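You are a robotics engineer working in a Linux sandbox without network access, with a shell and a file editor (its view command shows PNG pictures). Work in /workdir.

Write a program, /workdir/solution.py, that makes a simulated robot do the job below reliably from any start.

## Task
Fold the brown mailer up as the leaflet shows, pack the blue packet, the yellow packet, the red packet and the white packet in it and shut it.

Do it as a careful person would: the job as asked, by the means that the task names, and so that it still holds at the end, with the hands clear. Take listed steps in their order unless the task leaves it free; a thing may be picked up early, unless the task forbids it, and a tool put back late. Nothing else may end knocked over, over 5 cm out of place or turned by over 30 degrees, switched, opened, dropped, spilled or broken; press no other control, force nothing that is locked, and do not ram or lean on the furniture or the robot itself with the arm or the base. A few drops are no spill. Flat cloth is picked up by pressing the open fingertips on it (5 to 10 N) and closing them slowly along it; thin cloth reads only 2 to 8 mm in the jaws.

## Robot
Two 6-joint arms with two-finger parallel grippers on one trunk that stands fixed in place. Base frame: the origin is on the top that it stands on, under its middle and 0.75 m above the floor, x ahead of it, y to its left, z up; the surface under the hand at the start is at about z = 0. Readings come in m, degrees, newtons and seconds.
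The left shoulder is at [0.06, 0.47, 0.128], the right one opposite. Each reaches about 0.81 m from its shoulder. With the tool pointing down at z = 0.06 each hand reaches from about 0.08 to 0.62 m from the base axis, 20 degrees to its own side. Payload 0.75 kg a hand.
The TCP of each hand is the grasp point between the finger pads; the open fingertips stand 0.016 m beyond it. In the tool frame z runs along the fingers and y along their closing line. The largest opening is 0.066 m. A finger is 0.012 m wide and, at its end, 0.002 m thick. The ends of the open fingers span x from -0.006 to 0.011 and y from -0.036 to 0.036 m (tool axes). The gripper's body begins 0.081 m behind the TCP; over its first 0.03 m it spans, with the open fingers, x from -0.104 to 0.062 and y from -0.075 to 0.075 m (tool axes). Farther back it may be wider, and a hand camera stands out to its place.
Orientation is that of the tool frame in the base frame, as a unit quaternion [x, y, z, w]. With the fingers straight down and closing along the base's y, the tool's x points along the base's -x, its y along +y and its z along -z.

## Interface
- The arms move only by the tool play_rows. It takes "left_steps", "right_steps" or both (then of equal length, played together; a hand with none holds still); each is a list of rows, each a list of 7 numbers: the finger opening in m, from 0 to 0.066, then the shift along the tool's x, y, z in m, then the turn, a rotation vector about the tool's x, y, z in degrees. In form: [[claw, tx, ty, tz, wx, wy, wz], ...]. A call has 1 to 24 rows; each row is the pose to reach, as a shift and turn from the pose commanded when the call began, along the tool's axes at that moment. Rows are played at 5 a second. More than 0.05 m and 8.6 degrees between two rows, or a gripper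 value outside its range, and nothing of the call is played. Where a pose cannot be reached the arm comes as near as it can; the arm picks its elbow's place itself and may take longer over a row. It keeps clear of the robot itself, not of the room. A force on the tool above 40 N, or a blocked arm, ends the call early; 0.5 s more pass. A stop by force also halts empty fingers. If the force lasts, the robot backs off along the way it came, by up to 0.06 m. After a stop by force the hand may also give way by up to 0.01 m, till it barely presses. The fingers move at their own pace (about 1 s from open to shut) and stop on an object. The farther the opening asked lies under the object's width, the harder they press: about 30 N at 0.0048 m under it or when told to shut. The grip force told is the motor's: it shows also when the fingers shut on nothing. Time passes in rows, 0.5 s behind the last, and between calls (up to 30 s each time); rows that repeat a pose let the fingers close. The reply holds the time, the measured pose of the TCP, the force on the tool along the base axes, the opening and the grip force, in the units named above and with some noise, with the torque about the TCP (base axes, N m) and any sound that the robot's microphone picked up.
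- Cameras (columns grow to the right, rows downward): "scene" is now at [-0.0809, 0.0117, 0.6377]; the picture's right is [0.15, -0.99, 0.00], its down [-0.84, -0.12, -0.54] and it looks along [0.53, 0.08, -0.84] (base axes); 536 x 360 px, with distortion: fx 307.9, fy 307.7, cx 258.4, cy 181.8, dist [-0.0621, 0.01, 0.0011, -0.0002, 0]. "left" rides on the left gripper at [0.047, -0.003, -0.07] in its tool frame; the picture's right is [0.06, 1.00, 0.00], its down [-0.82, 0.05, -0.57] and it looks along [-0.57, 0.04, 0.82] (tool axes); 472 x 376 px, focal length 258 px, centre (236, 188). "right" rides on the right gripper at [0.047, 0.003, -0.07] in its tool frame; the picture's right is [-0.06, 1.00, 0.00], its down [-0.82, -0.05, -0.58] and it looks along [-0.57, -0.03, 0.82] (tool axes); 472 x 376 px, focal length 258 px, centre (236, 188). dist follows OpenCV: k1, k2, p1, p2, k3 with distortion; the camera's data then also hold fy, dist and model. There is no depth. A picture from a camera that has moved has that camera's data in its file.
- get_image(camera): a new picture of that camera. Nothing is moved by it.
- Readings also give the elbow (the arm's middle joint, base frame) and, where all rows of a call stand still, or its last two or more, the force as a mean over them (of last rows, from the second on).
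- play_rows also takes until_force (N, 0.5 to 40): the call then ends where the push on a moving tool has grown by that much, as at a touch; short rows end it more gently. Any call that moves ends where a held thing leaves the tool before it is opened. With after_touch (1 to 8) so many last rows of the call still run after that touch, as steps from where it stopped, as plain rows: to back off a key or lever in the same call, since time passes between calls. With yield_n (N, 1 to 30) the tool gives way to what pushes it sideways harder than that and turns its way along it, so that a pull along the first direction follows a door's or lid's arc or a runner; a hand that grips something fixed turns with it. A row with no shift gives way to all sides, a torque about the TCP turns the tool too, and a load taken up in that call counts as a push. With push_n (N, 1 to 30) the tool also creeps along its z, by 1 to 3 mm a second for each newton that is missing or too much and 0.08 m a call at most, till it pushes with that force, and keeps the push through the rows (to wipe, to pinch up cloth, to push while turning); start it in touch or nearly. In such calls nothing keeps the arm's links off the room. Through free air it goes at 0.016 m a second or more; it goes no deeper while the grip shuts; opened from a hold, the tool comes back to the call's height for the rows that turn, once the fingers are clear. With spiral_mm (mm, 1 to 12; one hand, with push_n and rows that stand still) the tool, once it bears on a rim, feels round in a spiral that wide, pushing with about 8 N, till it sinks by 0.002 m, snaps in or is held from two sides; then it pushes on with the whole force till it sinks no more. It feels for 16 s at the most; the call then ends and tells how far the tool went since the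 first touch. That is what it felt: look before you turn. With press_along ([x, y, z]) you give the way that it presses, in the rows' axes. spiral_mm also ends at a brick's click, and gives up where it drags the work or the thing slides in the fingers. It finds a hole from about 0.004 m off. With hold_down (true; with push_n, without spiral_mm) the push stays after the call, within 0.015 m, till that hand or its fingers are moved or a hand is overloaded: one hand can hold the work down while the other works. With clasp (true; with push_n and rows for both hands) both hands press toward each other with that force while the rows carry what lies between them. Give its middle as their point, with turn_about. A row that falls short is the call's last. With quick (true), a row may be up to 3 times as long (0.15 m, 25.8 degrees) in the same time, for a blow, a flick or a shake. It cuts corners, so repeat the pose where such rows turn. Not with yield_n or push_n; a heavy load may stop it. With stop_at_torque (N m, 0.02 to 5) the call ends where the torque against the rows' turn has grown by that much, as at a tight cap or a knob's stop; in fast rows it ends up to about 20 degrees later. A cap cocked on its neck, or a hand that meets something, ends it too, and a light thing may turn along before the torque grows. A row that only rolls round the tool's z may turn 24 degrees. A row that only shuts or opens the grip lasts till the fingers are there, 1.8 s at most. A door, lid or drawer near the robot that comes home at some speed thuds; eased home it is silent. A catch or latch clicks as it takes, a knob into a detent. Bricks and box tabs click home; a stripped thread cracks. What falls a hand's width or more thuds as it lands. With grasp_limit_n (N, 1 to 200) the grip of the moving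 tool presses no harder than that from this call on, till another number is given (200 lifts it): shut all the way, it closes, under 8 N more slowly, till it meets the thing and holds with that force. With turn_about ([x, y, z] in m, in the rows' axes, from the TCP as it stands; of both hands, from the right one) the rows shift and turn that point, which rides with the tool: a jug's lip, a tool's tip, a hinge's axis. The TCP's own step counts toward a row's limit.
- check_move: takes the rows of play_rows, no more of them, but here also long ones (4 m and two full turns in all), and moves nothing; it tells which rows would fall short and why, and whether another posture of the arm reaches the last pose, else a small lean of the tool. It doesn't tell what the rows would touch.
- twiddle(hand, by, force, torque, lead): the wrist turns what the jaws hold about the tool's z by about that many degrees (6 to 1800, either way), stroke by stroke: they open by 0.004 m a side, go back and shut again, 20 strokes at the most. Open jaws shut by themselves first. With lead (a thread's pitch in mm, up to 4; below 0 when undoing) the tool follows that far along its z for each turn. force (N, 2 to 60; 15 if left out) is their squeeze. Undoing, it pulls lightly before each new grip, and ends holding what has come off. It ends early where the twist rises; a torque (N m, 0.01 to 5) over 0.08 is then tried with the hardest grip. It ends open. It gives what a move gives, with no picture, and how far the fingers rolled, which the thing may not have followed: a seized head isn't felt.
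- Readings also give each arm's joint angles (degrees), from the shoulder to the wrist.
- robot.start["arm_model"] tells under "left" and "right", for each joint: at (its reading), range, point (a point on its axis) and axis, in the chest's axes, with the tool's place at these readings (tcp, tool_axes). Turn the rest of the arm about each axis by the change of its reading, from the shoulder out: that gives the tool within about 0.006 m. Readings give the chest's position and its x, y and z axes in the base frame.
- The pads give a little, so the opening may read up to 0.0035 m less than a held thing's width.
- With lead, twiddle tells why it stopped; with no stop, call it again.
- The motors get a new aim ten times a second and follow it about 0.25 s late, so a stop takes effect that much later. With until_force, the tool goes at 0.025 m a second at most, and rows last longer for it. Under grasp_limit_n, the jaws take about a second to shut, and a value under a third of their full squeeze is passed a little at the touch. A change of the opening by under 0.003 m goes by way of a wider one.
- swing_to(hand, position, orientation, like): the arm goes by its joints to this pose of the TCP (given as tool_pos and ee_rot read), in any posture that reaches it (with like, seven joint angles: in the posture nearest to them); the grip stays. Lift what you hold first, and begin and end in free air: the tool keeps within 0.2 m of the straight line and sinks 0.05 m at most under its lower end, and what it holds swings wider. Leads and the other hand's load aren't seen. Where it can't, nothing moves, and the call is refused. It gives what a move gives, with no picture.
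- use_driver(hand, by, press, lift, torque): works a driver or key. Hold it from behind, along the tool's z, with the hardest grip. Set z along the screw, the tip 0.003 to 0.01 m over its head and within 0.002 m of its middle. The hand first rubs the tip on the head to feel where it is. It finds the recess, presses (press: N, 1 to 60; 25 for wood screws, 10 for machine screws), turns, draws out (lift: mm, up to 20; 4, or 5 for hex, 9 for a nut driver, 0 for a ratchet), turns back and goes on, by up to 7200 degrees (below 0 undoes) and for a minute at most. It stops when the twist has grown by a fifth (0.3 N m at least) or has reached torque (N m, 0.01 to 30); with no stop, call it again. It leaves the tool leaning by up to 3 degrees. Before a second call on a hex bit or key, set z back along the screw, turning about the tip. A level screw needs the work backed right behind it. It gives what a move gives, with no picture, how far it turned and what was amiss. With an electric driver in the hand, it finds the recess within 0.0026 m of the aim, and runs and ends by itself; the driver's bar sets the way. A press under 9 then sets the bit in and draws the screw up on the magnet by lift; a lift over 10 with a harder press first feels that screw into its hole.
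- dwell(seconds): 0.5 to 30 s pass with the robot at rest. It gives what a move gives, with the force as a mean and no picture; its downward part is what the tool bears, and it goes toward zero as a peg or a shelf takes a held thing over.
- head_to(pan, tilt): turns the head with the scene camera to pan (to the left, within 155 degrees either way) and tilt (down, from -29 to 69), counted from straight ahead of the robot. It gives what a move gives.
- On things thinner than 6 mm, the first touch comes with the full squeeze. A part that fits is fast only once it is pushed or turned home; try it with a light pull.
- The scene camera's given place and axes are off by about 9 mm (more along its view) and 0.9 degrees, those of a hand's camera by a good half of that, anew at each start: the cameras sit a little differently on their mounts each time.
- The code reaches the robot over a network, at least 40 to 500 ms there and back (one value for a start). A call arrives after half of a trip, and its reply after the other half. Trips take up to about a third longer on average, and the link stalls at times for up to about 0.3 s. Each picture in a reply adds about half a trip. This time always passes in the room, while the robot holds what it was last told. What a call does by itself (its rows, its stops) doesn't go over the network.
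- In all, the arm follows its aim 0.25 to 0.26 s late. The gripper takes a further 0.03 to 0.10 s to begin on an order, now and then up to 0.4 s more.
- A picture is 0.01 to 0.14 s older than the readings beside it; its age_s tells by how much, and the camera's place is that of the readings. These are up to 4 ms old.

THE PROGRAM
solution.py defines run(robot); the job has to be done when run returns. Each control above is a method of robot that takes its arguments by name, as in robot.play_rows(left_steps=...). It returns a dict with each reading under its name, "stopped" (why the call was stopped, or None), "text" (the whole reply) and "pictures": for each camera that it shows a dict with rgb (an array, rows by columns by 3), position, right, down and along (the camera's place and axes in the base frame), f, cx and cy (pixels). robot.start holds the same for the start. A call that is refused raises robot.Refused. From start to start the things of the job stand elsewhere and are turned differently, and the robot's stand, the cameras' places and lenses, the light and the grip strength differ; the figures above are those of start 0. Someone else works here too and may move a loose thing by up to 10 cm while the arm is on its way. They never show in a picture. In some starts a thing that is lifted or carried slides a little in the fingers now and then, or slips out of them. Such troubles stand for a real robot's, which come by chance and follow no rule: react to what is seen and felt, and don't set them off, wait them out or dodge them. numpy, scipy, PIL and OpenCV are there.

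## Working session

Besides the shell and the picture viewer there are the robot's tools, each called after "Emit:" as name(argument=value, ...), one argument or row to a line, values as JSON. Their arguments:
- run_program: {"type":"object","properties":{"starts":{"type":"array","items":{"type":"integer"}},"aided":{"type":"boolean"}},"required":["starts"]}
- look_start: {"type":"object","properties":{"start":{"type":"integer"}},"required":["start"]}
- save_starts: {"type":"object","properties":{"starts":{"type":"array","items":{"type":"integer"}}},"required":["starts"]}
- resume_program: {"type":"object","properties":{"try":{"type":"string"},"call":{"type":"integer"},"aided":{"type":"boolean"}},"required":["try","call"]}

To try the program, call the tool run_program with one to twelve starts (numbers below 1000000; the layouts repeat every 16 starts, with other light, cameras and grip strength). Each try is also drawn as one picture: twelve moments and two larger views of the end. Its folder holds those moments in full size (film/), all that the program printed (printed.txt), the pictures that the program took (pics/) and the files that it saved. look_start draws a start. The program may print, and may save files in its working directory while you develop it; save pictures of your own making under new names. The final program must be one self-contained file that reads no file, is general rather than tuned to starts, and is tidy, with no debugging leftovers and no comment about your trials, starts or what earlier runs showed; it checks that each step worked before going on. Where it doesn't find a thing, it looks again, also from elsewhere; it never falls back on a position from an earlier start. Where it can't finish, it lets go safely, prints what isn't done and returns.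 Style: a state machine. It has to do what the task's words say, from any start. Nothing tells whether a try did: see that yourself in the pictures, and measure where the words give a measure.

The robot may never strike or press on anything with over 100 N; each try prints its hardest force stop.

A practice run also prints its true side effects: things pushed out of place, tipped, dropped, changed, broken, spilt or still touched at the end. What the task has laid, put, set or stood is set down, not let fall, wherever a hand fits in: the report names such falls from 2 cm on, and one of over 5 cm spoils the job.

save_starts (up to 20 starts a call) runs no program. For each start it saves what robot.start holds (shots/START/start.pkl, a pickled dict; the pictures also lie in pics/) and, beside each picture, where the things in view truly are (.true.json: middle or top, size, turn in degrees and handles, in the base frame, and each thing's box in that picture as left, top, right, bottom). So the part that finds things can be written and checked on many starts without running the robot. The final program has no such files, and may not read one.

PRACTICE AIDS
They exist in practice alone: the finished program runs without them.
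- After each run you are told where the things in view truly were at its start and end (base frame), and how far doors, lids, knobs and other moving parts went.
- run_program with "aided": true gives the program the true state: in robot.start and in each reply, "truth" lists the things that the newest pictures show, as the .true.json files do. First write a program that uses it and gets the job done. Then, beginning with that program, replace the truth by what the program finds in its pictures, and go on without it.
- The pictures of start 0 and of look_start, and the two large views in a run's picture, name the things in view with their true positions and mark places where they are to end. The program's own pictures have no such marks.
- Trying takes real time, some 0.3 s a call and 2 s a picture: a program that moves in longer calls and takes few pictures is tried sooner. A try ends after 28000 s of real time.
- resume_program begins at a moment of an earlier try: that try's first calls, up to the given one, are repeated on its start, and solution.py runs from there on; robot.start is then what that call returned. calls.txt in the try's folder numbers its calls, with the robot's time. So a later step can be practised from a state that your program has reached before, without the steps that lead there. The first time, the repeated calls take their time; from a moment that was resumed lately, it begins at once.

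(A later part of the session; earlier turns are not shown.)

```bash
cd /workdir && cat src/bb_view.py src/m_job.py
```

```text
# ---------------------------------------------------------------- pictures

def sample(image, pixels):
    p = np.float32(pixels).reshape(len(pixels), -1, 2)
    if not len(p):
        return np.zeros(pixels.shape[:-1] + image.shape[2:])
    values = cv2.remap(np.float32(image), p[..., 0], p[..., 1], cv2.INTER_LINEAR)
    return values.reshape(pixels.shape[:-1] + image.shape[2:])


class View:
    """A picture, the frame of its camera, and which of its pixels show card and which the mat."""

    def __init__(self, picture, camera, arm=None):
        self.picture, self.camera, self.arm = picture, camera, arm
        self.q = arm.q.copy() if arm else None
        self.rgb = np.float32(picture['rgb'] * picture['gain'])
        r, g, b = cv2.GaussianBlur(self.rgb, (0, 0), 1.0).transpose(2, 0, 1)
        self.card = np.float32((r > g) & (g > 1.1 * b) & (r > 50) & (r < 1.6 * g) & (b > 0.35 * r) & (r > 1.3 * b))
        self.mat = np.float32((g > 1.3 * r + 3) & (g > 0.85 * b))
        self.pale = np.float32((b > 95) & (r < 1.25 * b))

    def project(self, points, camera=None):
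        p = self.picture
        local = at(inv(self.camera if camera is None else camera), points)
        x, y = (np.clip(local[..., k] / np.maximum(local[..., 2], 1), -3, 3) for k in (0, 1))
        if 'dist' in p:
            k1, k2, p1, p2, k3 = p['dist']
            r = x * x + y * y
            x, y = x * k + 2 * p1 * x * y + p2 * (r + 2 * x * x), y * k + p1 * (r + 2 * y * y) + 2 * p2 * x * y
        return np.stack([x * p['f'] + p['cx'] - .5, y * p.get('fy', p['f']) + p['cy'] - .5], -1)

    def inside(self, pixels, margin=2):
        return np.all((pixels >= margin) & (pixels <= np.array(self.rgb.shape[1::-1]) - 1 - margin), axis=-1)

    def normals(self, points, tangents, outward):
        """Pixels of points on edges, and the edges' outward normals in the picture."""
        pixels = self.project(points)
        n = unit((self.project(points + .1 * tangents) - pixels)[:, ::-1] * [1, -1])
        return pixels, n * np.sign(np.sum((self.project(points + .1 * outward) - pixels) * n, 1))[:, None]


# Points of a model, the pixels at which their edges were found, and those edges' normals.
Match = namedtuple('Match', 'points pixels normals')


def misfit(view, match, camera):
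    return np.sum((view.project(match.points, camera) - match.pixels) * match.normals, 1)


def along_edges(corners, spacing=5.0, inset=2.5):
    """Points along a chain of corners, and the chain's direction at each."""
    points, tangents = [], []
    corners = np.array(corners, float)
    for a, b in zip(corners, corners[1:]):
        length = np.linalg.norm(b - a)
        if length > 3 * inset:
            for t in np.linspace(inset, length - inset, max(2, int(length / spacing))):
                points.append(a + unit(b - a) * t)
                tangents.append(unit(b - a))
    return np.array(points), np.array(tangents)


# ---------------------------------------------------------------- the flat blank

RIGHT_OUTLINE = (
    [(0, -118.3), (7.8, -121.5), (11, -129.3), (104, -129.3)],
    [(106, -127.7), (143, -125.7), (167.5, -113.5), (167.5, -73)],
    [(173, -64.2), (239, -61.3), (239, -48), (242, -46), (242, -24.5), (239, -22.5), (239, 22.5),
     (242, 24.5), (242, 46), (239, 48), (239, 61.3), (173, 64.2)],
    [(167.5, 73), (167.5, 114), (143, 126.3), (110, 128.5)],
    [(104, 135.7), (114, 140), (124, 147), (132, 156), (140, 167), (152, 188), (152, 235), (98.5, 252)],
    [(93, 261), (93, 298), (87.7, 310.7), (75, 316), (0, 316)])


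def blank_edges():
    chains = [[(x, y, 0) for x, y in c] for c in RIGHT_OUTLINE] + [[(-x, y, 0) for x, y in c[::-1]] for c in RIGHT_OUTLINE]
    points, tangents = (np.vstack(part) for part in zip(*map(along_edges, chains)))
    return points, tangents, np.cross(tangents, Z)


EDGE_POINTS, EDGE_TANGENTS, EDGE_OUTWARD = blank_edges()


def outline_score(view, camera, shifts):
    """For each pixel shift: how much of the outline has card within it and mat without."""
    card = cv2.GaussianBlur(view.card - view.mat, (0, 0), 2)
    inner, outer = (sample(card, view.project((EDGE_POINTS + band * EDGE_OUTWARD)[::2], camera) + shifts[:, None])
                    for band in (-7, 7))
    return np.mean(np.maximum(inner, 0) * np.maximum(-outer, 0) + np.minimum(inner, 0) - np.maximum(outer, 0), 1)


def find_blank(view):
    """Rough frame of the flat blank in a scene picture, or None."""
    cell, half = 8.0, 44
    xs, ys = np.arange(-400, 860, cell), np.arange(-600, 1000, cell)
    ground = np.stack(np.meshgrid(xs, ys, [CARD], indexing='ij'), -1)[:, :, 0]
    plan = sample(view.card - view.mat, view.project(ground))
    right = np.vstack(RIGHT_OUTLINE)
    polygon = np.vstack([right, right[::-1] * [-1, 1]])
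    best = (0, None)
    for yaw in range(0, 360, 3):
        shape = np.zeros((2 * half + 1,) * 2, np.float32)
        cv2.fillPoly(shape, [np.int32((polygon @ rot(Z, yaw)[:2, :2].T / cell + half)[:, ::-1] * 16)], 1, shift=4)
        scores = cv2.matchTemplate(plan, 2 * shape - cv2.dilate(shape, np.ones((7, 7))), cv2.TM_CCORR) / shape.sum()
        i, j = np.unravel_index(scores.argmax(), scores.shape)
        if scores[i, j] > best[0]:
            best = scores[i, j], flat(xs[i + half], ys[j + half], yaw)
    return best[1] if best[0] > 0.6 else None


def match_outline(view, place, search=0):
    """Finds the flat blank's outline in a picture, up to search pixels from where it is expected."""
    local = View(view.picture, inv(place) @ view.camera)
    if search:
        shifts = np.array(list(itertools.product(np.arange(-search, search + 1, 4.0), repeat=2)))
        rolled = [local.camera @ rot(Z, roll) for roll in (-6, -3, 0, 3, 6)]
        scores = np.array([outline_score(local, camera, shifts) for camera in rolled])
        k, j = np.unravel_index(scores.argmax(), scores.shape)
        seen = EDGE_POINTS[local.inside(local.project(EDGE_POINTS, rolled[k]) + shifts[j])]
        wanted = local.project(seen, rolled[k]) + shifts[j]
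        fit = least_squares(lambda a: np.r_[(local.project(seen, rolled[k] @ frame(a[:3], a[3:])) - wanted).ravel(), a[:3]],
                            np.zeros(6))
        local.camera = rolled[k] @ frame(fit.x[:3], fit.x[3:])
    red = cv2.GaussianBlur(view.rgb[..., 0], (0, 0), 0.7)
    for reach in (20, 12, 6, 4, 3):
        facing = np.sum((local.camera[:3, 3] - EDGE_POINTS) * EDGE_OUTWARD, 1) > 0
        points = EDGE_POINTS + np.outer(np.where(facing, CARD / 2, CARD), Z)
        pixels, normals = local.normals(points, EDGE_TANGENTS, EDGE_OUTWARD)
        n = normals[:, None]
        line = pixels[:, None] + np.arange(-reach, reach + .1, .25)[:, None] * n
        drop = (sample(red, line - n) - sample(red, line + n)) * view.inside(line)
        drop *= (sample(view.card, line - 4 * n) > .5) * (sample(view.mat, line + 5 * n) > .5)
        found = drop.max(1) > 12
        if found.sum() < 40:
            return None
        match = Match(points[found], line[np.arange(len(line)), drop.argmax(1)][found], normals[found])
        fit = least_squares(lambda a: np.r_[misfit(view, match, local.camera @ frame(a[:3], a[3:])), a * reach * .04],
                            np.zeros(6), loss='cauchy', f_scale=reach / 6)
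        local.camera = local.camera @ frame(fit.x[:3], fit.x[3:])
    good = np.abs(misfit(view, match, local.camera)) < 1.5
    return Match(*(part[good] for part in match)) if good.mean() > 0.75 else None


# ---------------------------------------------------------------- calibration

FINGER_OUTLINE = [(13, 41.5, -20), (8.4, 34, 0), (8.4, 33, 0), (-1.8, 33, 0), (-8.5, 34.2, -30)]
ARM_SPREAD = np.r_[1.5, 1, 1, 3, 3, 3, 1.5, 1.5, 1.5, 4, 4, 8, .5, .5, .5]
HEAD_SPREAD = np.r_[5, 5, 15, .8, .8, .8]
CARD_COLOUR = np.array([134, 112, 83])


def match_fingers(views, mount, width):
    """Finds the open fingers' ends, which stand still through all pictures of a hand camera."""
    view = View(views[0].picture, mount)
    light = np.mean([np.log(v.rgb.max(2) + np.ptp(v.rgb, axis=2) + 10) for v in views], 0)
    points, tangents = along_edges(FINGER_OUTLINE + Y * (width - OPEN) / 2, 1.2, 1.5)
    points, tangents = (np.vstack([part, part * [1, -1, 1]]) for part in (points, tangents))
    middle = np.outer(np.sign(points[:, 1]), [0, 35, 0]) - 5 * Z
    _, normals = view.normals(points, tangents, unit(points - middle))
    shifts = np.array(list(itertools.product(np.arange(-14, 14.1, .7), np.arange(-14, 14.1, .7), np.arange(-15, 15.1, 2.5))))
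    soft = cv2.GaussianBlur(light, (0, 0), 1.5)
    tried = view.project(points - shifts[:, None] @ mount[:3, :3].T)
    rise = np.clip(sample(soft, tried + 3 * normals) - sample(soft, tried - 3 * normals), -.6, .6)
    n = normals[:, None]
    line = tried[rise.sum(1).argmax()][:, None] + np.arange(-5, 5.1, .25)[:, None] * n
    sharp = cv2.GaussianBlur(np.exp(light), (0, 0), 0.8)
    rise = sample(sharp, line + n) - sample(sharp, line - n)
    return Match(points, line[np.arange(len(line)), rise.argmax(1)], normals)


class Survey:
    """Fits the arms' joint offsets, the cameras' mounts and colour balance and the blank's places to all pictures of it."""

    def __init__(self, rig):
        self.rig, self.places, self.sightings, self.fingers = rig, [], [], {}

    @property
    def place(self):
        return flat(*self.places[-1])

    def new_place(self, place):
        self.places.append(np.array([*place[:2, 3], heading(place[:3, 0])]))

    def add(self, view, search=0):
        match = match_outline(view, self.place, search)
        if match:
            self.sightings.append((view, len(self.places) - 1, match))
            card = np.median(sample(view.picture['rgb'], match.pixels - 6 * match.normals), 0)
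            self.rig.gains[view.picture['name']] = CARD_COLOUR / card
        return match is not None

    def count(self, arm):
        return sum(view.arm is arm for view, _, _ in self.sightings)

    def solve(self):
        rig = self.rig

        def split(a):
            return dict(zip(HANDS, (a[:15], a[15:30]))), a[30:36], a[36:].reshape(-1, 3)

        def errors(a):
            arms, head, places = split(a)
            mounts = {h: rig.arms[h].mount @ frame(v[9:12], v[12:]) for h, v in arms.items()}
            parts = [misfit(view, match, mounts[h]) for h, (view, match) in self.fingers.items()]
            for view, k, match in self.sightings:
                if view.arm:
                    h = view.arm.hand
                    camera = frame(arms[h][6:9]) @ forward(h, view.q + arms[h][:6]) @ mounts[h]
                else:
                    camera = camera_frame(view.picture) @ frame(head[:3], head[3:])
                parts.append(misfit(view, match, inv(flat(*places[k])) @ camera))
            e = np.concatenate(parts)
            return np.r_[e / (1 + e * e / 4) ** .25 / 3,
                         arms['left'] / ARM_SPREAD, arms['right'] / ARM_SPREAD, head / HEAD_SPREAD]

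        start = np.concatenate([np.r_[arm.offsets, arm.shift, arm.mount_error] for arm in rig.arms.values()]
                               + [rig.head_error] + self.places)
        fit = least_squares(errors, start, method='lm', max_nfev=15 * len(start))
        arms, rig.head_error, places = split(fit.x)
        self.places = list(places)
        for h, values in arms.items():
            rig.arms[h].calibrate(values)
        return 3 * np.median(np.abs(fit.fun))


# ---------------------------------------------------------------- the job

SPREAD_PLACE = flat(125, 195, -70)   # where the flat blank fits between the arms and the leaflet
FRONT_PLACE = flat(250, 120, -81)    # where the right wrist can follow the front wall
WORK_AREA = (GROUND[..., 0] < 480) & (GROUND[..., 1] < 440) | (GROUND[..., 1] < 200)
PARKING = {'left': (440, 470, 0), 'right': (260, -50, 0)}
INSIDE = np.array([90, 60])
TRIES = 6


def footprint(places, margin):
    """The part of the table that the flat blank covers at any of these places, with a margin."""
    right = np.vstack(RIGHT_OUTLINE)
    outline = np.pad(np.vstack([right, right[::-1] * [-1, 1]]), ((0, 0), (0, 1)))
    covered = np.zeros(GROUND.shape[:2], np.uint8)
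    for place in places:
        cv2.fillPoly(covered, [np.int32([cell_of(point)[::-1] for point in at(place, outline)])], 1)
    return grown(covered > 0, margin)


def near(place, goal, distance, angle):
    change = inv(goal) @ place
    return np.linalg.norm(change[:3, 3]) < distance and abs(heading(change[:3, 0])) < angle


class Job:
    """The state machine. Each state does what is left of its step, checks it and returns the next state.
    A state that runs into trouble is entered again once the hands have let go."""

    def __init__(self, robot):
        self.robot, self.rig = robot, Rig(robot)
        self.survey = self.room = self.mailer = self.site = None
        self.packed = {}

    def run(self):
        state, failures = self.find_things, Counter()
        while state:
            try:
                state = state()
            except (Trouble, self.robot.Refused, ValueError) as trouble:  # ValueError: a fit had nothing to go by
                step = state.__name__.replace('_', ' ')
                print(f'{step}: {trouble}')
                failures[step] += 1
                self.let_go()
                if failures[step] >= TRIES:
                    print(f'Not done: "{step}" and the steps after it. Packed: {", ".join(self.packed) or "nothing"}.')
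                    return
        print('The mailer is folded, packed and shut.')

    def let_go(self):
        """Puts back a packet that is held, frees both hands and takes them away."""
        rig = self.rig
        for side in (1, -1) * 2:
            arm = hand_at(rig, side)
            with suppress(Trouble, self.robot.Refused):
                if arm.load is not None and arm.width > 34:
                    rig.move(arm, above(arm.goal, 90))
                    retire(rig, self.mailer.box, side)
                    put(rig, arm, arm.load[0])
                arm.load = None
                if not near(arm.goal, REST[arm.hand], 20, 20):
                    withdraw(rig, arm, 80, min(arm.width + 20, OPEN) if arm.width > 1.2 else None)
                    retire(rig, flat(*self.mailer.box[:2, 3], -90) if self.mailer else SPREAD_PLACE, side)
        with suppress(Trouble, self.robot.Refused):
            rig.tell()

    def scene(self, pan=25):
        self.robot.head_to(pan=pan, tilt=60)
        return self.rig.look('scene')

    def locate_blank(self):
        for pan in (25, 50, 0):
            view = self.scene(pan)
            place = find_blank(view)
            if place is not None:
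                self.survey.new_place(place)
                if self.survey.add(view):
                    self.survey.solve()
                    self.robot.head_to(pan=25, tilt=60)
                    self.mailer = Mailer(self.rig, self.survey.place)
                    return self.mailer.box
        raise Trouble('the flat mailer is not to be seen')

    def locate_packets(self, colours):
        packets = {}
        for pan in (25, 55, -20):
            packets = {**find_packets(self.scene(pan)), **packets}
            if set(colours) <= set(packets):
                break
        self.robot.head_to(pan=25, tilt=60)
        for hand, x, y in (('left', 520, 330), ('left', 330, 520), ('left', 230, 250), ('right', 280, -90), ('right', 120, -90)):
            if not set(colours) <= set(packets):
                arm = self.rig.arms[hand]
                travel(self.rig, arm, raised(lookout(arm, flat(x, y, 0)), 110), OPEN)
                packets = {**find_packets(self.rig.look(hand)), **find_packets(self.rig.look('scene')), **packets}
                travel(self.rig, arm, REST[hand])
        for colour in colours:
            require(colour in packets, f'the {colour} packet is not to be seen')
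        return {colour: packets[colour] for colour in colours}

    def hand_for(self, place):
        left, right = (easiest(arm, self.room, place, ALL_HOLDS)[0] for arm in self.rig.arms.values())
        return self.rig.left if left <= max(right, 90) else self.rig.right

    def park(self, colour, place, taken):
        """Moves a packet to free mat outside the taken area, if possible where the left hand can easily take it up."""
        rig, room, arm = self.rig, self.room, self.hand_for(place)
        view = rig.look('scene')
        own = np.linalg.norm(GROUND - place[:3, 3], axis=2) < 55
        spots = GROUND[~grown(~bare_mat(view) & ~own, 52) & ~taken]
        spots = spots[np.argsort(np.linalg.norm(spots - PARKING[arm.hand], axis=1))]
        pick(rig, arm, room, colour, place, ALL_HOLDS)
        _, hold = arm.load
        next_holds = [level._replace(tilt=tilt) for level in LEVEL_HOLDS for tilt in ((0,) if arm is rig.left else (14, 28, 41))]
        for limit, spot, turn in itertools.product((45, np.inf), spots[:1500:15], (0, 35, -35, 70, -70)):
            goal = flat(*spot[:2], heading(spot - SHOULDER['left']) + turn)
            goal = min(goal, goal @ rot(Z, 180), key=lambda goal: effort(arm, room, goal, hold))
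            if effort(arm, room, goal, hold) < 120 and all(
                    easiest(rig.left, room, frame(x * X) @ goal, next_holds)[0] <= limit for x in (12, -12)):
                return put(rig, arm, goal)
        raise Trouble(f'there is no free place for the {colour} packet')

    def clear(self, area, taken):
        """Parks all packets that lie in the area, first those that the left hand can take."""
        for _ in range(3 * len(COLOURS)):
            packets = [entry for entry in self.locate_packets(COLOURS).items() if area[cell_of(entry[1][:3, 3])]]
            if not packets:
                return
            self.park(*max(packets, key=lambda entry: (self.hand_for(entry[1]) is self.rig.left, entry[1][1, 3])), taken)
        raise Trouble('the packets are still in the way')

    def bring(self, grip, goal):
        """Carries the mailer to the goal with this grip on it, and keeps hold of it."""
        mailer = self.mailer
        grip.settle(mailer.look())
        for _ in range(3):
            if not near(mailer.box, goal, 9, 3.5):
                mailer.box = blend(mailer.box, goal, 0.6)
                grip.carry(goal)
                grip.settle(mailer.look())
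                require(grip.arm.width > 0.9, 'the mailer slipped out of the fingers')
        require(near(mailer.box, goal, 18, 7), 'the mailer did not follow the hand')
        return grip

    def take_by_flap(self, goal):
        return self.bring(hold_flap(self.rig, self.mailer.box, self.mailer.hinge), goal)

    def take_by_side(self, side):
        return self.bring(hold_side(self.rig, self.mailer.box, side), self.site)

    def is_curled(self, side):
        return self.mailer.angles['top', side] + self.mailer.angles['inner', side] > 50

    def is_lifted(self, side):
        return self.mailer.angles['outer', side] >= (20 if self.is_curled(side) else 30)

    def curl_side(self, side):
        mailer, curled = self.mailer, self.is_curled(side)
        mailer.angles.update({('top', side): 45, ('inner', side): 55})
        curl_side(self.rig, mailer.box, side, curled)

    def lock_side(self, side):
        pinch_side(self.rig, self.mailer.box, side)
        seat_side(self.rig, self.mailer.box, side)
        require('click' in self.rig.heard, 'the tabs did not click into the floor')
        self.rig.heard = ''
        self.mailer.lock(side)
        retire(self.rig, self.mailer.box, side)

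    def fold_wing(self, side):
        rig, mailer, wing = self.rig, self.mailer, ('wing', side)
        mailer.recheck(wing)
        if mailer.angles[wing] < 78:
            wall = self.take_by_side(-side)
            fold_wing(rig, mailer.box, side, mailer.hinge)
            retire(rig, mailer.box, side)
            wall.release()
            mailer.look({wing: 90})
        require(mailer.angles[wing] >= 78, 'a wing of the lid does not stay folded')

    def note_packed(self, guesses=()):
        """Notes which packets lie in the mailer, and where."""
        box = self.mailer.look()
        for colour, place in find_packets(self.rig.look('scene'), [box @ guess for guess in guesses], PACKET[2]).items():
            if np.all(np.abs(at(inv(box), place[:3, 3])[:2]) < INSIDE):
                self.packed[colour] = inv(box) @ place

    def lid_is_shut(self):
        rig, mailer = self.rig, self.mailer
        mailer.inspect_lid(view_side(rig, mailer.box, -1, 200))
        travel(rig, rig.left, REST['left'])
        return mailer.angles['lid'] > 85

    # The states, in their order.

    def find_things(self):
        rig = self.rig
        rig.tell({arm: REST[hand] for hand, arm in rig.arms.items()})
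        self.survey = Survey(rig)
        self.locate_blank()
        survey_arms(rig, self.survey)
        self.room = Room(self.scene(10))
        self.site = flat(np.clip(at(self.room.leaflet, LEAFLET * (-.3, -.5, 0))[0] - 182, 224, 235), 82, -90)
        return self.spread_blank

    def spread_blank(self):
        for _ in range(4):
            place = self.locate_blank()
            if near(place, SPREAD_PLACE, 20, 6):
                return self.clear_work_area
            sweep = [blend(place, SPREAD_PLACE, t) for t in np.linspace(0, 1, 30)]
            self.clear(footprint(sweep, 50), footprint(sweep, 62) | grown(WORK_AREA, 12) & (GROUND[..., 1] > 20))
            place = self.mailer.look()
            facing = near(place, SPREAD_PLACE, np.inf, 120)
            slots = SlotGrip(self.rig, place, 1 if facing else -1)
            slots.slide(blend(place, SPREAD_PLACE, 1 if facing else 0.5))
            slots.release()
            travel(self.rig, self.rig.left, REST['left'], level=90)
        raise Trouble('the blank does not follow the hand')

    def clear_work_area(self):
        place = self.locate_blank()
        survey_arms(self.rig, self.survey)
        self.clear(WORK_AREA, footprint([place], 62) | grown(WORK_AREA, 12) & (GROUND[..., 1] > 20))
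        return self.raise_back_wall

    def raise_back_wall(self):
        rig, mailer = self.rig, self.mailer
        mailer.recheck('back')
        start = mailer.angles['back']
        if start > 66:
            return self.raise_front_wall
        slots = SlotGrip(rig, mailer.box, 1)
        slots.slide(SPREAD_PLACE)
        box = mailer.look()
        slots.settle(box)
        if start < 25:
            get_under_ear(rig, slots, 1, 18)
        else:
            reach_ear(rig, box, 1, start)
        require(rig.left.width > 39.5, 'the blank slipped out of the fingers')
        slots.bear(3)
        grasp_ear(rig, box, 1, start)
        roll_wall(rig, box, 1, start, 62)
        roll_wall(rig, box, 1, 62, 45, load=0)
        slots.release()
        press(rig, rig.left, box @ tool(-1, (-35, -50, CARD), 110, 25, -70))
        roll_wall(rig, box, 1, 45, 125, down=8)
        rig.move(rig.left, WAIT, box @ tool(-1, (-10, -125, 60), 110, 15, -70), box @ tool(-1, (130, -220, 150), 110, 0, -90))
        roll_wall(rig, box, 1, 125, 146, down=8)
        let_ear_go(rig, box, 1)
        retire(rig, box, -1)
        mailer.look({'back': 73})
        require(mailer.angles['back'] > 62, 'the back wall does not stay up')
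        return self.raise_front_wall

    def raise_front_wall(self):
        rig, mailer = self.rig, self.mailer
        mailer.recheck('front')
        start = mailer.angles['front']
        flap = self.take_by_flap(FRONT_PLACE)
        if start < 25:
            get_under_ear(rig, flap, -1, 32)
        else:
            reach_ear(rig, flap.box, -1, start)
        flap.bear(4)
        grasp_ear(rig, flap.box, -1, start)
        flap.release()
        hold_floor(rig, mailer.look(), -1, 20, 22)
        box = mailer.look()
        rig.move(rig.right, Step(None, 14), WAIT)
        grasp_ear(rig, box, -1, start, reach=12)
        roll_wall(rig, box, -1, start, 60)
        roll_wall(rig, box, -1, 60, 146)
        let_ear_go(rig, box, -1)
        leave_floor(rig, box, -1)
        mailer.look({'front': 75})
        require(mailer.angles['front'] > 58, 'the front wall does not stay up')
        return self.fold_ears

    def fold_ears(self):
        rig, mailer = self.rig, self.mailer
        if not near(mailer.look(), self.site, 18, 7):
            self.take_by_flap(self.site).release()
        for side in (1, -1):
            ears = {(wall + ' ear', side): (wall, end) for wall, end in (('front', -1), ('back', 1))
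                    if mailer.angles[wall + ' ear', side] < 68}
            if ears:
                hold_floor(rig, mailer.look(), -side)
                box = mailer.look()
                for wall, end in ears.values():
                    fold_ear(rig, box, side, end, np.clip(mailer.angles[wall], 62, 74))
                mailer.inspect(view_side(rig, box, side, 110), {'back': 62, **dict.fromkeys(ears, 88)})
                retire(rig, box, side)
                leave_floor(rig, box, -side)
                require(all(mailer.angles[ear] >= 68 for ear in ears), 'an ear does not stay folded')
        return self.roll_right_wall

    def roll_right_wall(self):
        rig, mailer, outer = self.rig, self.mailer, ('outer', 1)
        if outer in mailer.fixed:
            return self.roll_left_wall
        mailer.recheck(outer, ('top', 1), ('inner', 1))
        if not self.is_lifted(1):
            flap = self.take_by_flap(self.site)
            get_under_side(rig, flap, 1)
            flap.bear(3)
            flap.release()
            hold_floor(rig, mailer.look({outer: 8}), -1)
            raise_side(rig, mailer.look(), 1)
            leave_floor(rig, mailer.box, -1)
            mailer.look({outer: 45})
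            require(self.is_lifted(1), 'the right wall was not lifted')
        box = mailer.box
        press_ears(rig, box)
        for wall, roll in ((86, 0), (88, 7), (90, 13), (93, 18)):
            rig.move(rig.left, *[ear_rods(box, 0, wall, roll / 3, 9, roll)] * 2)
            mailer.look({'back': 85, 'front': 85})
            if mailer.angles['back'] > 84.5:
                break
        require(mailer.angles['back'] > 82, 'the back wall did not come upright')
        self.curl_side(1)
        ease_front_ear(rig, box, wall, roll)
        self.lock_side(1)
        rig.move(rig.left, raised(rig.left.goal, 40))
        retire(rig, box, -1)
        return self.roll_left_wall

    def roll_left_wall(self):
        rig, mailer, outer = self.rig, self.mailer, ('outer', -1)
        if outer in mailer.fixed:
            return self.pack
        mailer.recheck(outer, ('top', -1), ('inner', -1))
        wall = self.take_by_side(1)
        if not self.is_lifted(-1):
            square_ears(rig, mailer.box)
            get_under_side(rig, wall, -1)
            wall.bear(6)
            raise_side(rig, mailer.look({outer: 8}), -1)
            mailer.look({outer: 45})
            require(self.is_lifted(-1), 'the left wall was not lifted')
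        self.curl_side(-1)
        self.lock_side(-1)
        wall.release()
        return self.pack

    def pack(self):
        rig, moved = self.rig, Counter()
        self.note_packed()
        while len(self.packed) < len(COLOURS):
            colour = min((colour for colour in COLOURS if colour not in self.packed), key=lambda colour: moved[colour] > 1)
            place = self.locate_packets([colour])[colour]
            hold = LEVEL_HOLDS[int(place[:3, 0] @ (place[:3, 3] - SHOULDER['left']) < 0)]
            if effort(rig.left, self.room, place, hold) > 60:
                moved[colour] += 1
                require(moved[colour] < 5, f'the {colour} packet cannot be brought within easy reach')
                self.park(colour, place, grown(WORK_AREA, 12))
                continue
            pick(rig, rig.left, self.room, colour, place, LEVEL_HOLDS)
            u, back, height = free_seat(list(self.packed.values()))
            stow(rig, self.mailer.box, u, back, height)
            self.note_packed([flat(u, 34 if back else -20, 0)])
            require(colour in self.packed, f'the {colour} packet is not in the mailer')
        return self.fold_left_wing

    def fold_left_wing(self):
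        self.fold_wing(-1)
        return self.fold_tuck_flap

    def fold_tuck_flap(self):
        rig, mailer = self.rig, self.mailer
        mailer.recheck('flap')
        if mailer.angles['flap'] < 34:
            wall = self.take_by_side(1)
            crease_flap(rig, mailer.box, mailer.hinge, mailer.angles['flap'])
            retire(rig, mailer.box, -1)
            wall.release()
            mailer.look({'flap': 57})
            if mailer.angles['lid'] < 10:
                seat_side(rig, mailer.box, 1, slant=25)
                retire(rig, mailer.box, 1)
        require(mailer.angles['flap'] >= 34, 'the tuck flap does not stay folded')
        return self.fold_right_wing

    def fold_right_wing(self):
        self.fold_wing(1)
        return self.shut_lid

    def shut_lid(self):
        rig, mailer = self.rig, self.mailer
        if mailer.angles['lid'] > 10 and self.lid_is_shut():
            return None
        tucked = mailer.angles['lid'] > 66
        back_up(rig, mailer.look(), mailer.angles['back'])
        box = mailer.look()
        wall, lid, flap = (mailer.angles[name] for name in ('back', 'lid', 'flap'))
        mailer.angles.update(lid=90, flap=88)
        if tucked:
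            travel(rig, rig.left, box @ tool(-1, (0, -50, 160), 180, 20, 180), 44)
        else:
            tuck_flap(rig, box, wall, lid, flap)
        press_lid(rig, box)
        rig.move(rig.right, frame(box[:3, :3] @ (100, 12, 50)) @ rig.right.goal)
        retire(rig, box, 1)
        require(self.lid_is_shut(), 'the lid does not stay shut')
        return None


def run(robot):
    Job(robot).run()
```

```bash
cd /workdir && cat src/a_arm.py src/b_model.py src/c_moves.py
```

```text
"""Folds the brown mailer as its leaflet shows, packs the four packets in it and shuts it.

The arms and cameras are first calibrated on the flat blank. From then on a jointed model of the mailer is fitted to the
pictures, and every move is laid out in that model's frame. The state machine, class Job, is at the end of the file.
"""

import itertools
import re
from collections import Counter, namedtuple
from contextlib import suppress

import cv2
import numpy as np
from scipy.optimize import least_squares
from scipy.spatial.transform import Rotation

# ---------------------------------------------------------------- geometry
# Lengths are in mm and angles in degrees; a frame is a 4 x 4 matrix.

HANDS = ('left', 'right')
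X, Y, Z = np.eye(3)


def sin(a):
    return np.sin(np.radians(a))


def cos(a):
    return np.cos(np.radians(a))


def heading(v):
    return float(np.degrees(np.arctan2(v[1], v[0])))


def wrap(a, period=360):
    return (a + period / 2) % period - period / 2


def unit(v):
    return v / (np.linalg.norm(v, axis=-1, keepdims=True) + 1e-12)


def frame(shift=(0, 0, 0), turn=(0, 0, 0)):
    T = np.eye(4)
    T[:3, :3] = cv2.Rodrigues(np.radians(np.array(turn, float)))[0]
    T[:3, 3] = shift
    return T


def rot(axis, angle):
    return frame(turn=axis * angle)


def flat(x, y, yaw):
    return frame((x, y, 0), Z * yaw)


def inv(T):
    return np.linalg.inv(T)


def at(T, points):
    return np.asarray(points, float) @ T[:3, :3].T + T[:3, 3]


def turn_of(T):
    return Rotation.from_matrix(T[:3, :3]).as_rotvec(degrees=True)


def blend(A, B, t):
    T = A @ frame(turn=turn_of(inv(A) @ B) * t)
    T[:3, 3] = A[:3, 3] + (B[:3, 3] - A[:3, 3]) * t
    return T


# ---------------------------------------------------------------- arms

UPPER_ARM, FOREARM, WRIST_TO_TIP, TCP_TO_TIP, ELBOW_CRANK = 305.9, 300.0, 215.7, 16.0, 11.22
SHOULDER = {'left': np.array([60, 470, 128.]), 'right': np.array([60, -470, 128.])}
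MIRROR = {'left': np.array([-1, 1, 1, -1, 1, -1]), 'right': np.ones(6)}
STIFFNESS = np.array([1150, 5000, 4500, 1300, 1800, 400.])  # N mm per degree
OPEN, SHUT, FULL_SQUEEZE = 66.0, 1.0, 200

# A pose is that of the point midway between the fingertips; push is the force to exert there.
Step = namedtuple('Step', 'pose gap push', defaults=(None, (0, 0, 0)))


def links(hand, q):
    """Frames after each joint; the last one is that of the fingertips."""
    waist = frame(SHOULDER[hand], Z * q[0])
    upper = waist @ rot(Y, q[1] + ELBOW_CRANK)
    fore = upper @ frame(Z * UPPER_ARM, Y * (q[2] - ELBOW_CRANK - 90))
    roll = fore @ frame(X * FOREARM, X * q[3])
    pitch = roll @ rot(Y, q[4])
    return waist, upper, fore, roll, pitch, pitch @ frame(X * WRIST_TO_TIP, X * q[5]) @ rot(Y, 90)


def forward(hand, q):
    return links(hand, q)[-1]


def inverse(hand, T):
    """Joint angles for a pose, elbow up and wrist bent down; None beyond reach."""
    w = at(T, -Z * WRIST_TO_TIP) - SHOULDER[hand]
    a, b, d = UPPER_ARM, FOREARM, np.linalg.norm(w)
    if d > a + b - 0.5:
        return None
    slope = np.arctan2(np.hypot(w[0], w[1]), w[2]) - np.arccos((a * a + d * d - b * b) / (2 * a * d))
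    shoulder = np.degrees(slope) - ELBOW_CRANK
    elbow = 180 + ELBOW_CRANK - np.degrees(np.arccos((a * a + b * b - d * d) / (2 * a * b)))
    W = (rot(Z, heading(w)) @ rot(Y, shoulder + elbow - 90)).T @ T @ rot(Y, -90)
    wrist = np.arctan2(W[1, 0], -W[2, 0]), np.arccos(np.clip(W[0, 0], -1, 1)), np.arctan2(W[0, 1], W[0, 2])
    return np.array([heading(w), shoulder, elbow, *np.degrees(wrist)])


def joint_axes(hand, q):
    """Each joint's axis, and the fingertips' velocity per radian of it."""
    frames = links(hand, q)
    axes = np.array([F[:3, k] for F, k in zip(frames, (2, 1, 1, 0, 1, 2))])
    return axes, np.cross(axes, frames[-1][:3, 3] - [F[:3, 3] for F in frames])


def droop(hand, q, way):
    """How far each joint rests from its aim, by gravity and by friction against the way it moves."""
    axes, _ = joint_axes(hand, q)
    load = axes @ np.cross(axes[5], -Z)
    upper, fore = sin(q[1] + ELBOW_CRANK), cos(q[1] + q[2] - 90)
    rising = np.array([-.14, -.78 + .28 * upper + .87 * fore, -.49 + .58 * fore + .05 * load[2],
                       -.18 + .51 * load[3], -.23 + .17 * load[4], -.24])
    falling = np.array([.14, .27 + 1.45 * upper + .8 * fore + .29 * load[1], .03 + .98 * fore + .09 * load[2],
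                        .18 + .51 * load[3], .23 + .17 * load[4], .24])
    return (rising + falling) / 2 + way * (rising - falling) / 2


def rows_between(A, B, stride, twist):
    change = inv(A) @ B
    return int(max(np.linalg.norm(change[:3, 3]) / stride, np.linalg.norm(turn_of(change)) / twist)) + 1


class Trouble(Exception):
    """A step did not work out."""


class Arm:
    """One arm: its calibration, where it is, and the pose that the robot was last told."""

    def __init__(self, hand, reply):
        self.hand, self.squeeze = hand, FULL_SQUEEZE
        self.load = None  # while it holds a packet: where that lay, and the hold on it
        self.offsets, self.shift, self.mount_error = np.zeros(6), np.zeros(3), np.zeros(6)
        self.read(reply)
        self.gap = min(self.width + 0.1, OPEN)
        self.mount = inv(self.reported) @ camera_frame(reply['pictures'][hand])
        self.resync()

    def read(self, reply):
        h = self.hand
        self.reported = frame(1000 * np.array(reply[h + '_tool_pos']),
                              Rotation.from_quat(reply[h + '_ee_rot']).as_rotvec(degrees=True)) @ frame(Z * TCP_TO_TIP)
        self.q = np.delete(reply[h + '_joint angles'], 2) * MIRROR[h]
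        rest = self.reported[:3, 3] - forward(h, self.q)[:3, 3]
        self.q += np.degrees(np.linalg.pinv(joint_axes(h, self.q)[1].T) @ rest)
        self.force = np.array(reply.get(h + '_mean force', reply[h + '_force']))
        self.width = 1000 * reply[h + '_grip_width']

    def resync(self):
        self.told, self.way = self.reported, np.zeros(6)
        self.goal, self.goal_q, self.push = self.pose, self.q.copy(), np.zeros(3)

    def true_pose(self, q):
        return frame(self.shift) @ forward(self.hand, q + self.offsets)

    def joints_for(self, pose):
        q = inverse(self.hand, frame(-self.shift) @ pose)
        return None if q is None else q - self.offsets

    def reaches(self, pose):
        q = self.joints_for(pose)
        return q is not None and np.all(q > [-170, -100, 32, -170, 12, -168]) and np.all(q < [170, 67, 174, 170, 122, 168])

    @property
    def pose(self):
        return self.true_pose(self.q)

    @property
    def tip(self):
        return self.pose[:3, 3]

    @property
    def camera(self):
        return self.pose @ self.mount @ frame(self.mount_error[:3], self.mount_error[3:])

    def calibrate(self, values):
        self.offsets, self.shift, self.mount_error = values[:6], values[6:9], values[9:]
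        self.goal = self.true_pose(self.goal_q)

    def way_to(self, pose):
        """Poses on a straight line to the given one, but round the arm's own foot, that turn the way the wrist can."""
        q = self.joints_for(pose)
        if q is None:
            raise Trouble(f'the {self.hand} hand cannot reach {np.round(pose[:3, 3])}')
        leans, rolls = [], []
        for T, joints in ((self.goal, self.goal_q), (pose, q)):
            leans.append(unit(np.cross(T[:3, 2], Z)) * np.degrees(np.arccos(np.clip(-T[2, 2], -1, 1))))
            rough = joints[0] - joints[3] - joints[5]
            rolls.append(rough + wrap(heading(-(frame(turn=-leans[-1]) @ T)[:3, 0]) - rough))
        points, leans, rolls = (np.linspace(*ends, 5) for ends in ((self.goal[:3, 3], pose[:3, 3]), leans, rolls))
        outward = (points - SHOULDER[self.hand]) * (1, 1, 0)
        radii = np.linalg.norm(outward, axis=1, keepdims=True)
        points += unit(outward) * np.maximum(min(*radii[0], *radii[-1], 200) - radii, 0)
        return [frame(point, tilt) @ lean(roll, 0) for point, tilt, roll in zip(points, leans, rolls)][1:]

    def subdivide(self, steps, stride, twist):
        """The path through the steps, cut into rows."""
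        rows, last = [], Step(self.goal, self.gap, self.push)
        for step in steps:
            step = step if isinstance(step, Step) else Step(step)
            pace = OPEN if step.pose is None or np.array_equal(step.pose, last.pose) else 14
            step = Step(last.pose if step.pose is None else step.pose,
                        last.gap if step.gap is None else step.gap, np.array(step.push, float))
            n = max(rows_between(last.pose, step.pose, stride, twist),
                    abs(step.gap - last.gap) / pace, np.linalg.norm(step.push - last.push) / 8)
            for t in np.linspace(0, 1, int(np.ceil(n)) + 1)[1:]:
                rows.append(Step(blend(last.pose, step.pose, t), last.gap + (step.gap - last.gap) * t,
                                 last.push + (step.push - last.push) * t))
            last = step
        return rows

    def aim(self, step):
        """The pose to tell the robot so that the fingertips truly get to the step."""
        q = self.joints_for(step.pose)
        if q is None:
            raise Trouble(f'the {self.hand} hand cannot reach {np.round(step.pose[:3, 3])}')
        self.way = np.clip(self.way + (q - self.goal_q) / 0.1, -1, 1)
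        self.goal, self.gap, self.push, self.goal_q = *step, q
        strain = joint_axes(self.hand, q)[1] @ step.push / STIFFNESS
        return forward(self.hand, q - droop(self.hand, q, self.way) + strain)

    def row(self, aim, gap):
        tcp = frame(-Z * TCP_TO_TIP)
        change = inv(self.told @ tcp) @ aim @ tcp
        return [float(v) for v in (np.clip(gap, 0, OPEN) / 1000, *change[:3, 3] / 1000, *turn_of(change))]


def camera_frame(picture):
    T = frame(1000 * np.array(picture['position']))
    T[:3, :3] = Rotation.from_matrix(np.column_stack([picture[k] for k in ('right', 'down', 'along')])).as_matrix()
    return T


class Rig:
    """The robot, driven in true fingertip poses."""

    def __init__(self, robot):
        self.robot = robot
        self.left, self.right = (Arm(h, robot.start) for h in HANDS)
        self.arms = {'left': self.left, 'right': self.right}
        self.head_error = np.zeros(6)
        self.gains = dict.fromkeys(('scene', *HANDS), np.ones(3))
        self.heard = ''

    def take(self, reply):
        for arm in self.arms.values():
            arm.read(reply)
        self.heard += reply['text']

    def swing(self, arm):
        """Goes by the joints to the pose that the arm was told. Returns why it was stopped, if it was."""
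        reply = self.robot.swing_to(hand=arm.hand, position=(at(arm.told, -Z * TCP_TO_TIP) / 1000).tolist(),
                                    orientation=Rotation.from_matrix(arm.told[:3, :3]).as_quat().tolist(),
                                    like=np.insert(arm.goal_q * MIRROR[arm.hand], 2, 0).tolist())
        self.take(reply)
        return reply['stopped']

    def tell(self, poses=()):
        """Tells both arms their poses outright, or new ones. Rows count from these, and any stop makes the robot forget them."""
        for arm, pose in dict(poses).items():
            arm.told = arm.aim(Step(pose, arm.gap, np.zeros(3)))
        for _ in range(5):
            trouble = self.swing(self.left) or self.swing(self.right)
            if not trouble:
                return
            if 'left the tool' not in trouble:
                break
        for arm in self.arms.values():
            arm.resync()
        raise Trouble(trouble)

    def move(self, arm, *steps, **options):
        return self.play({arm: steps}, **options)

    def play(self, paths, speed=130, twist=6.0, carrying=False, squeeze=FULL_SQUEEZE):
        """Moves the arms along their paths together."""
        options = {'grasp_limit_n': squeeze} if any(arm.squeeze != squeeze for arm in paths) else {}
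        steps = [arm.subdivide(path, speed / 5, twist) for arm, path in paths.items()]
        rows, last = [], [arm.told for arm in paths]
        for k in range(max(map(len, steps))):
            now = [path[min(k, len(path) - 1)] for path in steps]
            aims = [arm.aim(step) for arm, step in zip(paths, now)]
            parts = max(rows_between(a, b, 46, 8.4) for a, b in zip(last, aims))
            rows += [[(blend(a, b, (i + 1) / parts), step.gap) for a, b, step in zip(last, aims, now)] for i in range(parts)]
            last = aims
        while rows:
            call = dict(zip(paths, zip(*rows[:24])))
            reply = self.robot.play_rows(**{arm.hand + '_steps': [arm.row(*r) for r in call[arm]] for arm in paths}, **options)
            self.take(reply)
            for arm in paths:
                arm.squeeze = squeeze
            trouble = reply['stopped'] or 'out of reach' in reply['text'] and 'a pose was out of reach'
            slip = re.search(r'row (\d+).*left the tool', trouble or '')
            if trouble and (carrying or not slip):
                for arm in paths:
                    arm.resync()
                self.tell({arm: arm.pose for arm in paths})
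                raise Trouble(trouble)
            done = min(int(slip[1]) if slip else 24, len(rows))
            for arm, (aim, _) in zip(paths, rows[done - 1]):
                arm.told = aim
            if slip:
                self.tell()
            rows = rows[done:]

    def look(self, camera):
        picture = self.robot.get_image(camera=camera)['pictures'][camera]
        picture = dict(picture, name=camera, gain=self.gains[camera])
        if camera == 'scene':
            return View(picture, camera_frame(picture) @ frame(self.head_error[:3], self.head_error[3:]))
        arm = self.arms[camera]
        return View(picture, arm.camera, arm)


def lean(azimuth, tilt, roll=0):
    """Fingers pointing down, then tilted toward the azimuth; with no roll they close along a level line."""
    return rot(Z, azimuth) @ rot(Y, 180 - tilt) @ rot(Z, roll)


def grip(point, turn, across=0):
    """The pose that has the point at the fingertips, so far along their closing line."""
    return frame(point) @ turn @ frame((-3, -across, 0))


# ---------------------------------------------------------------- the mailer
# Its frame: origin under the middle of the floor, x to the right wall, y to the lid.
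# side is 1 for its right and -1 for its left; end is 1 for its back and -1 for its front.

CARD = 3.0
Panel = namedtuple('Panel', 'parent pivot axis outline')


def mailer_panels():
    def both(half):
        return half + [(-x, y) for x, y in half[::-1]]

    panels = {
        'floor': Panel(None, None, None, both([(108, -66.5), (108, 66.5)])),
        'front': Panel('floor', -66.5 * Y, -X, both([(4, -119), (9, -123), (11, -129.3), (104, -129.3), (104, -66.5)])),
        'back': Panel('floor', 66.5 * Y, X, both([(104, 66.5), (104, 129.4)])),
        'lid': Panel('back', 129.4 * Y, X, both([(96.8, 129.4), (96.8, 259)])),
        'flap': Panel('lid', 259 * Y, X, both([(93, 259), (93, 298), (87.7, 310.7), (75, 316)]))}
    ear = [(104.7, 69.5), (167.5, 73), (167.5, 114), (143, 126), (104.7, 128)]
    for side in (1, -1):
        for name, parent, outline in (
                ('front ear', 'front', [(x, -y) for x, y in ear]), ('back ear', 'back', ear),
                ('outer', 'floor', [(108, -67.5), (171, -67.5), (171, 67.5), (108, 67.5)]),
                ('top', ('outer', side), [(171, -64.2), (177.7, -64), (177.7, 64), (171, 64.2)]),
                ('inner', ('top', side), [(177.7, -64), (239, -61.3), (239, 61.3), (177.7, 64)]),
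                ('wing', 'lid', [(96.8, 134), (114, 140), (132, 156), (152, 188), (152, 235), (96.8, 252.5)])):
            panels[name, side] = Panel(parent, side * outline[0][0] * X, -side * Y, [(side * x, y) for x, y in outline])
    return panels


PANELS = mailer_panels()


def panel_frames(box, angles):
    """For each panel, the frame that takes its points in the flat blank to where they are."""
    frames = {'floor': box}
    for name, panel in list(PANELS.items())[1:]:
        pivot = panel.pivot + Z * CARD / 2
        frames[name] = frames[panel.parent] @ frame(pivot, panel.axis * angles.get(name, 0)) @ frame(-pivot)
    return frames


# ---------------------------------------------------------------- plain moves

WAIT = Step(None)
REST = {'left': grip((290, 430, 200), lean(-20, 0)), 'right': grip((260, -250, 200), lean(45, 0))}
SURVEY_POSES = {
    'left': [((240, 330, 170), -60, 0, 0), ((290, 280, 130), -130, 14, -30), ((330, 230, 150), 180, 12, -25),
             ((250, 150, 110), -60, 22, -45), ((230, 230, 140), 40, 14, 0), ((200, 300, 100), -10, 18, 0)],
    'right': [((230, -20, 170), 75, 22, 0), ((260, 50, 120), 105, 20, -35), ((190, 20, 90), 70, 5, -35),
              ((250, -10, 110), 45, 18, 45), ((220, 110, 110), 75, 35, 15), ((220, -150, 130), 95, 12, 0)]}


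def require(condition, complaint):
    if not condition:
        raise Trouble(complaint)


def raised(pose, height):
    return frame(Z * height) @ pose


def above(pose, level):
    return raised(pose, max(level - pose[2, 3], 0))


def backed(pose, distance):
    return pose @ frame(-Z * distance)


def hand_at(rig, side):
    return rig.right if side > 0 else rig.left


def tool(side, point, azimuth, tilt, housing, across=0):
    """A pose at the mailer's right side or its mirror image: the fingers lean to the azimuth, and the gripper's
    large housing stands out toward the heading given for it."""
    mirror = 0 if side > 0 else 180
    return grip(np.multiply(point, (side, 1, 1)), lean(mirror + side * azimuth, tilt, side * (azimuth - housing)), side * across)


def travel(rig, arm, pose, gap=None, level=0):
    """Goes up to the level and then straight to the pose."""
    if arm.goal[2, 3] < level - 1:
        rig.move(arm, above(arm.goal, level), speed=200)
    rig.move(arm, *[Step(p, gap) for p in arm.way_to(pose)], speed=220, twist=8)
    if np.linalg.norm(arm.tip - pose[:3, 3]) > 10:
        rig.tell()


def hover(rig, arm, pose, gap, level):
    """Goes up to the level, across, and down to just above the pose."""
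    travel(rig, arm, above(pose, level), gap, level)
    rig.move(arm, raised(pose, 10), speed=200)


def trim(rig, arm):
    """Makes up for what the arm has come to rest off its goal."""
    goal = arm.goal[:3, 3]
    for _ in range(2):
        if np.linalg.norm(goal - arm.tip) > 3:
            rig.move(arm, frame(np.clip(0.6 * (goal - arm.tip), -4, 4)) @ arm.goal)


def feel_down(rig, arm, pose):
    """Lowers the fingertips until they bear on something; returns how far above the pose that is."""
    rig.move(arm, raised(pose, 1), speed=40)
    for depth in range(1, 13, 2):
        before = arm.tip[2]
        if arm.force[2] < 14:
            rig.move(arm, raised(pose, -depth))
        if before - arm.tip[2] < 1:
            return arm.tip[2] - pose[2, 3]
    raise Trouble('the fingertips found nothing to bear on')


def press(rig, arm, pose, level=60, force=24):
    """Sets the shut fingertips down at the pose and leaves them pressing there."""
    hover(rig, arm, pose, SHUT, level)
    feel_down(rig, arm, pose)
    for _ in range(5):
        if arm.force[2] > force - 3:
            return
        rig.move(arm, Step(None, None, arm.push - Z * min(force - arm.force[2], 12) * 0.8))


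def withdraw(rig, arm, distance, gap=None):
    """Backs out along the fingers."""
    rig.move(arm, Step(None, gap), WAIT, backed(arm.goal, distance))


def retire(rig, box, side):
    """Takes a hand that is free of the mailer to its place of rest: round the lid, or over it where that is tight."""
    arm = hand_at(rig, side)
    short = 190 - side * at(inv(box), arm.tip)[0]
    if short > 0 and side < 0 and box[1, 3] > 160:
        travel(rig, arm, above(REST[arm.hand], 280), level=280)
    elif short > 0:
        rig.move(arm, frame(side * short * box[:3, 0]) @ arm.goal, speed=200)
    travel(rig, arm, REST[arm.hand], level=90)


def survey_arms(rig, survey):
    """Calibrates the arms by pictures of the flat blank from several sides."""
    for hand, arm in rig.arms.items():
        views = []
        for point, *turn in SURVEY_POSES[hand]:
            travel(rig, arm, grip(point, lean(*turn)), OPEN)
            views.append(rig.look(hand))
            if survey.add(views[-1], 60 if survey.count(arm) < 2 else 0) and survey.count(arm) < 4:
                survey.solve()
        survey.fingers[hand] = views[0], match_fingers(views, arm.mount, arm.width)
        travel(rig, arm, REST[hand])
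        require(survey.count(arm) >= 3, f'the {hand} hand did not see enough of the blank')
    require(survey.solve() < 1, 'the pictures of the blank do not agree')
```

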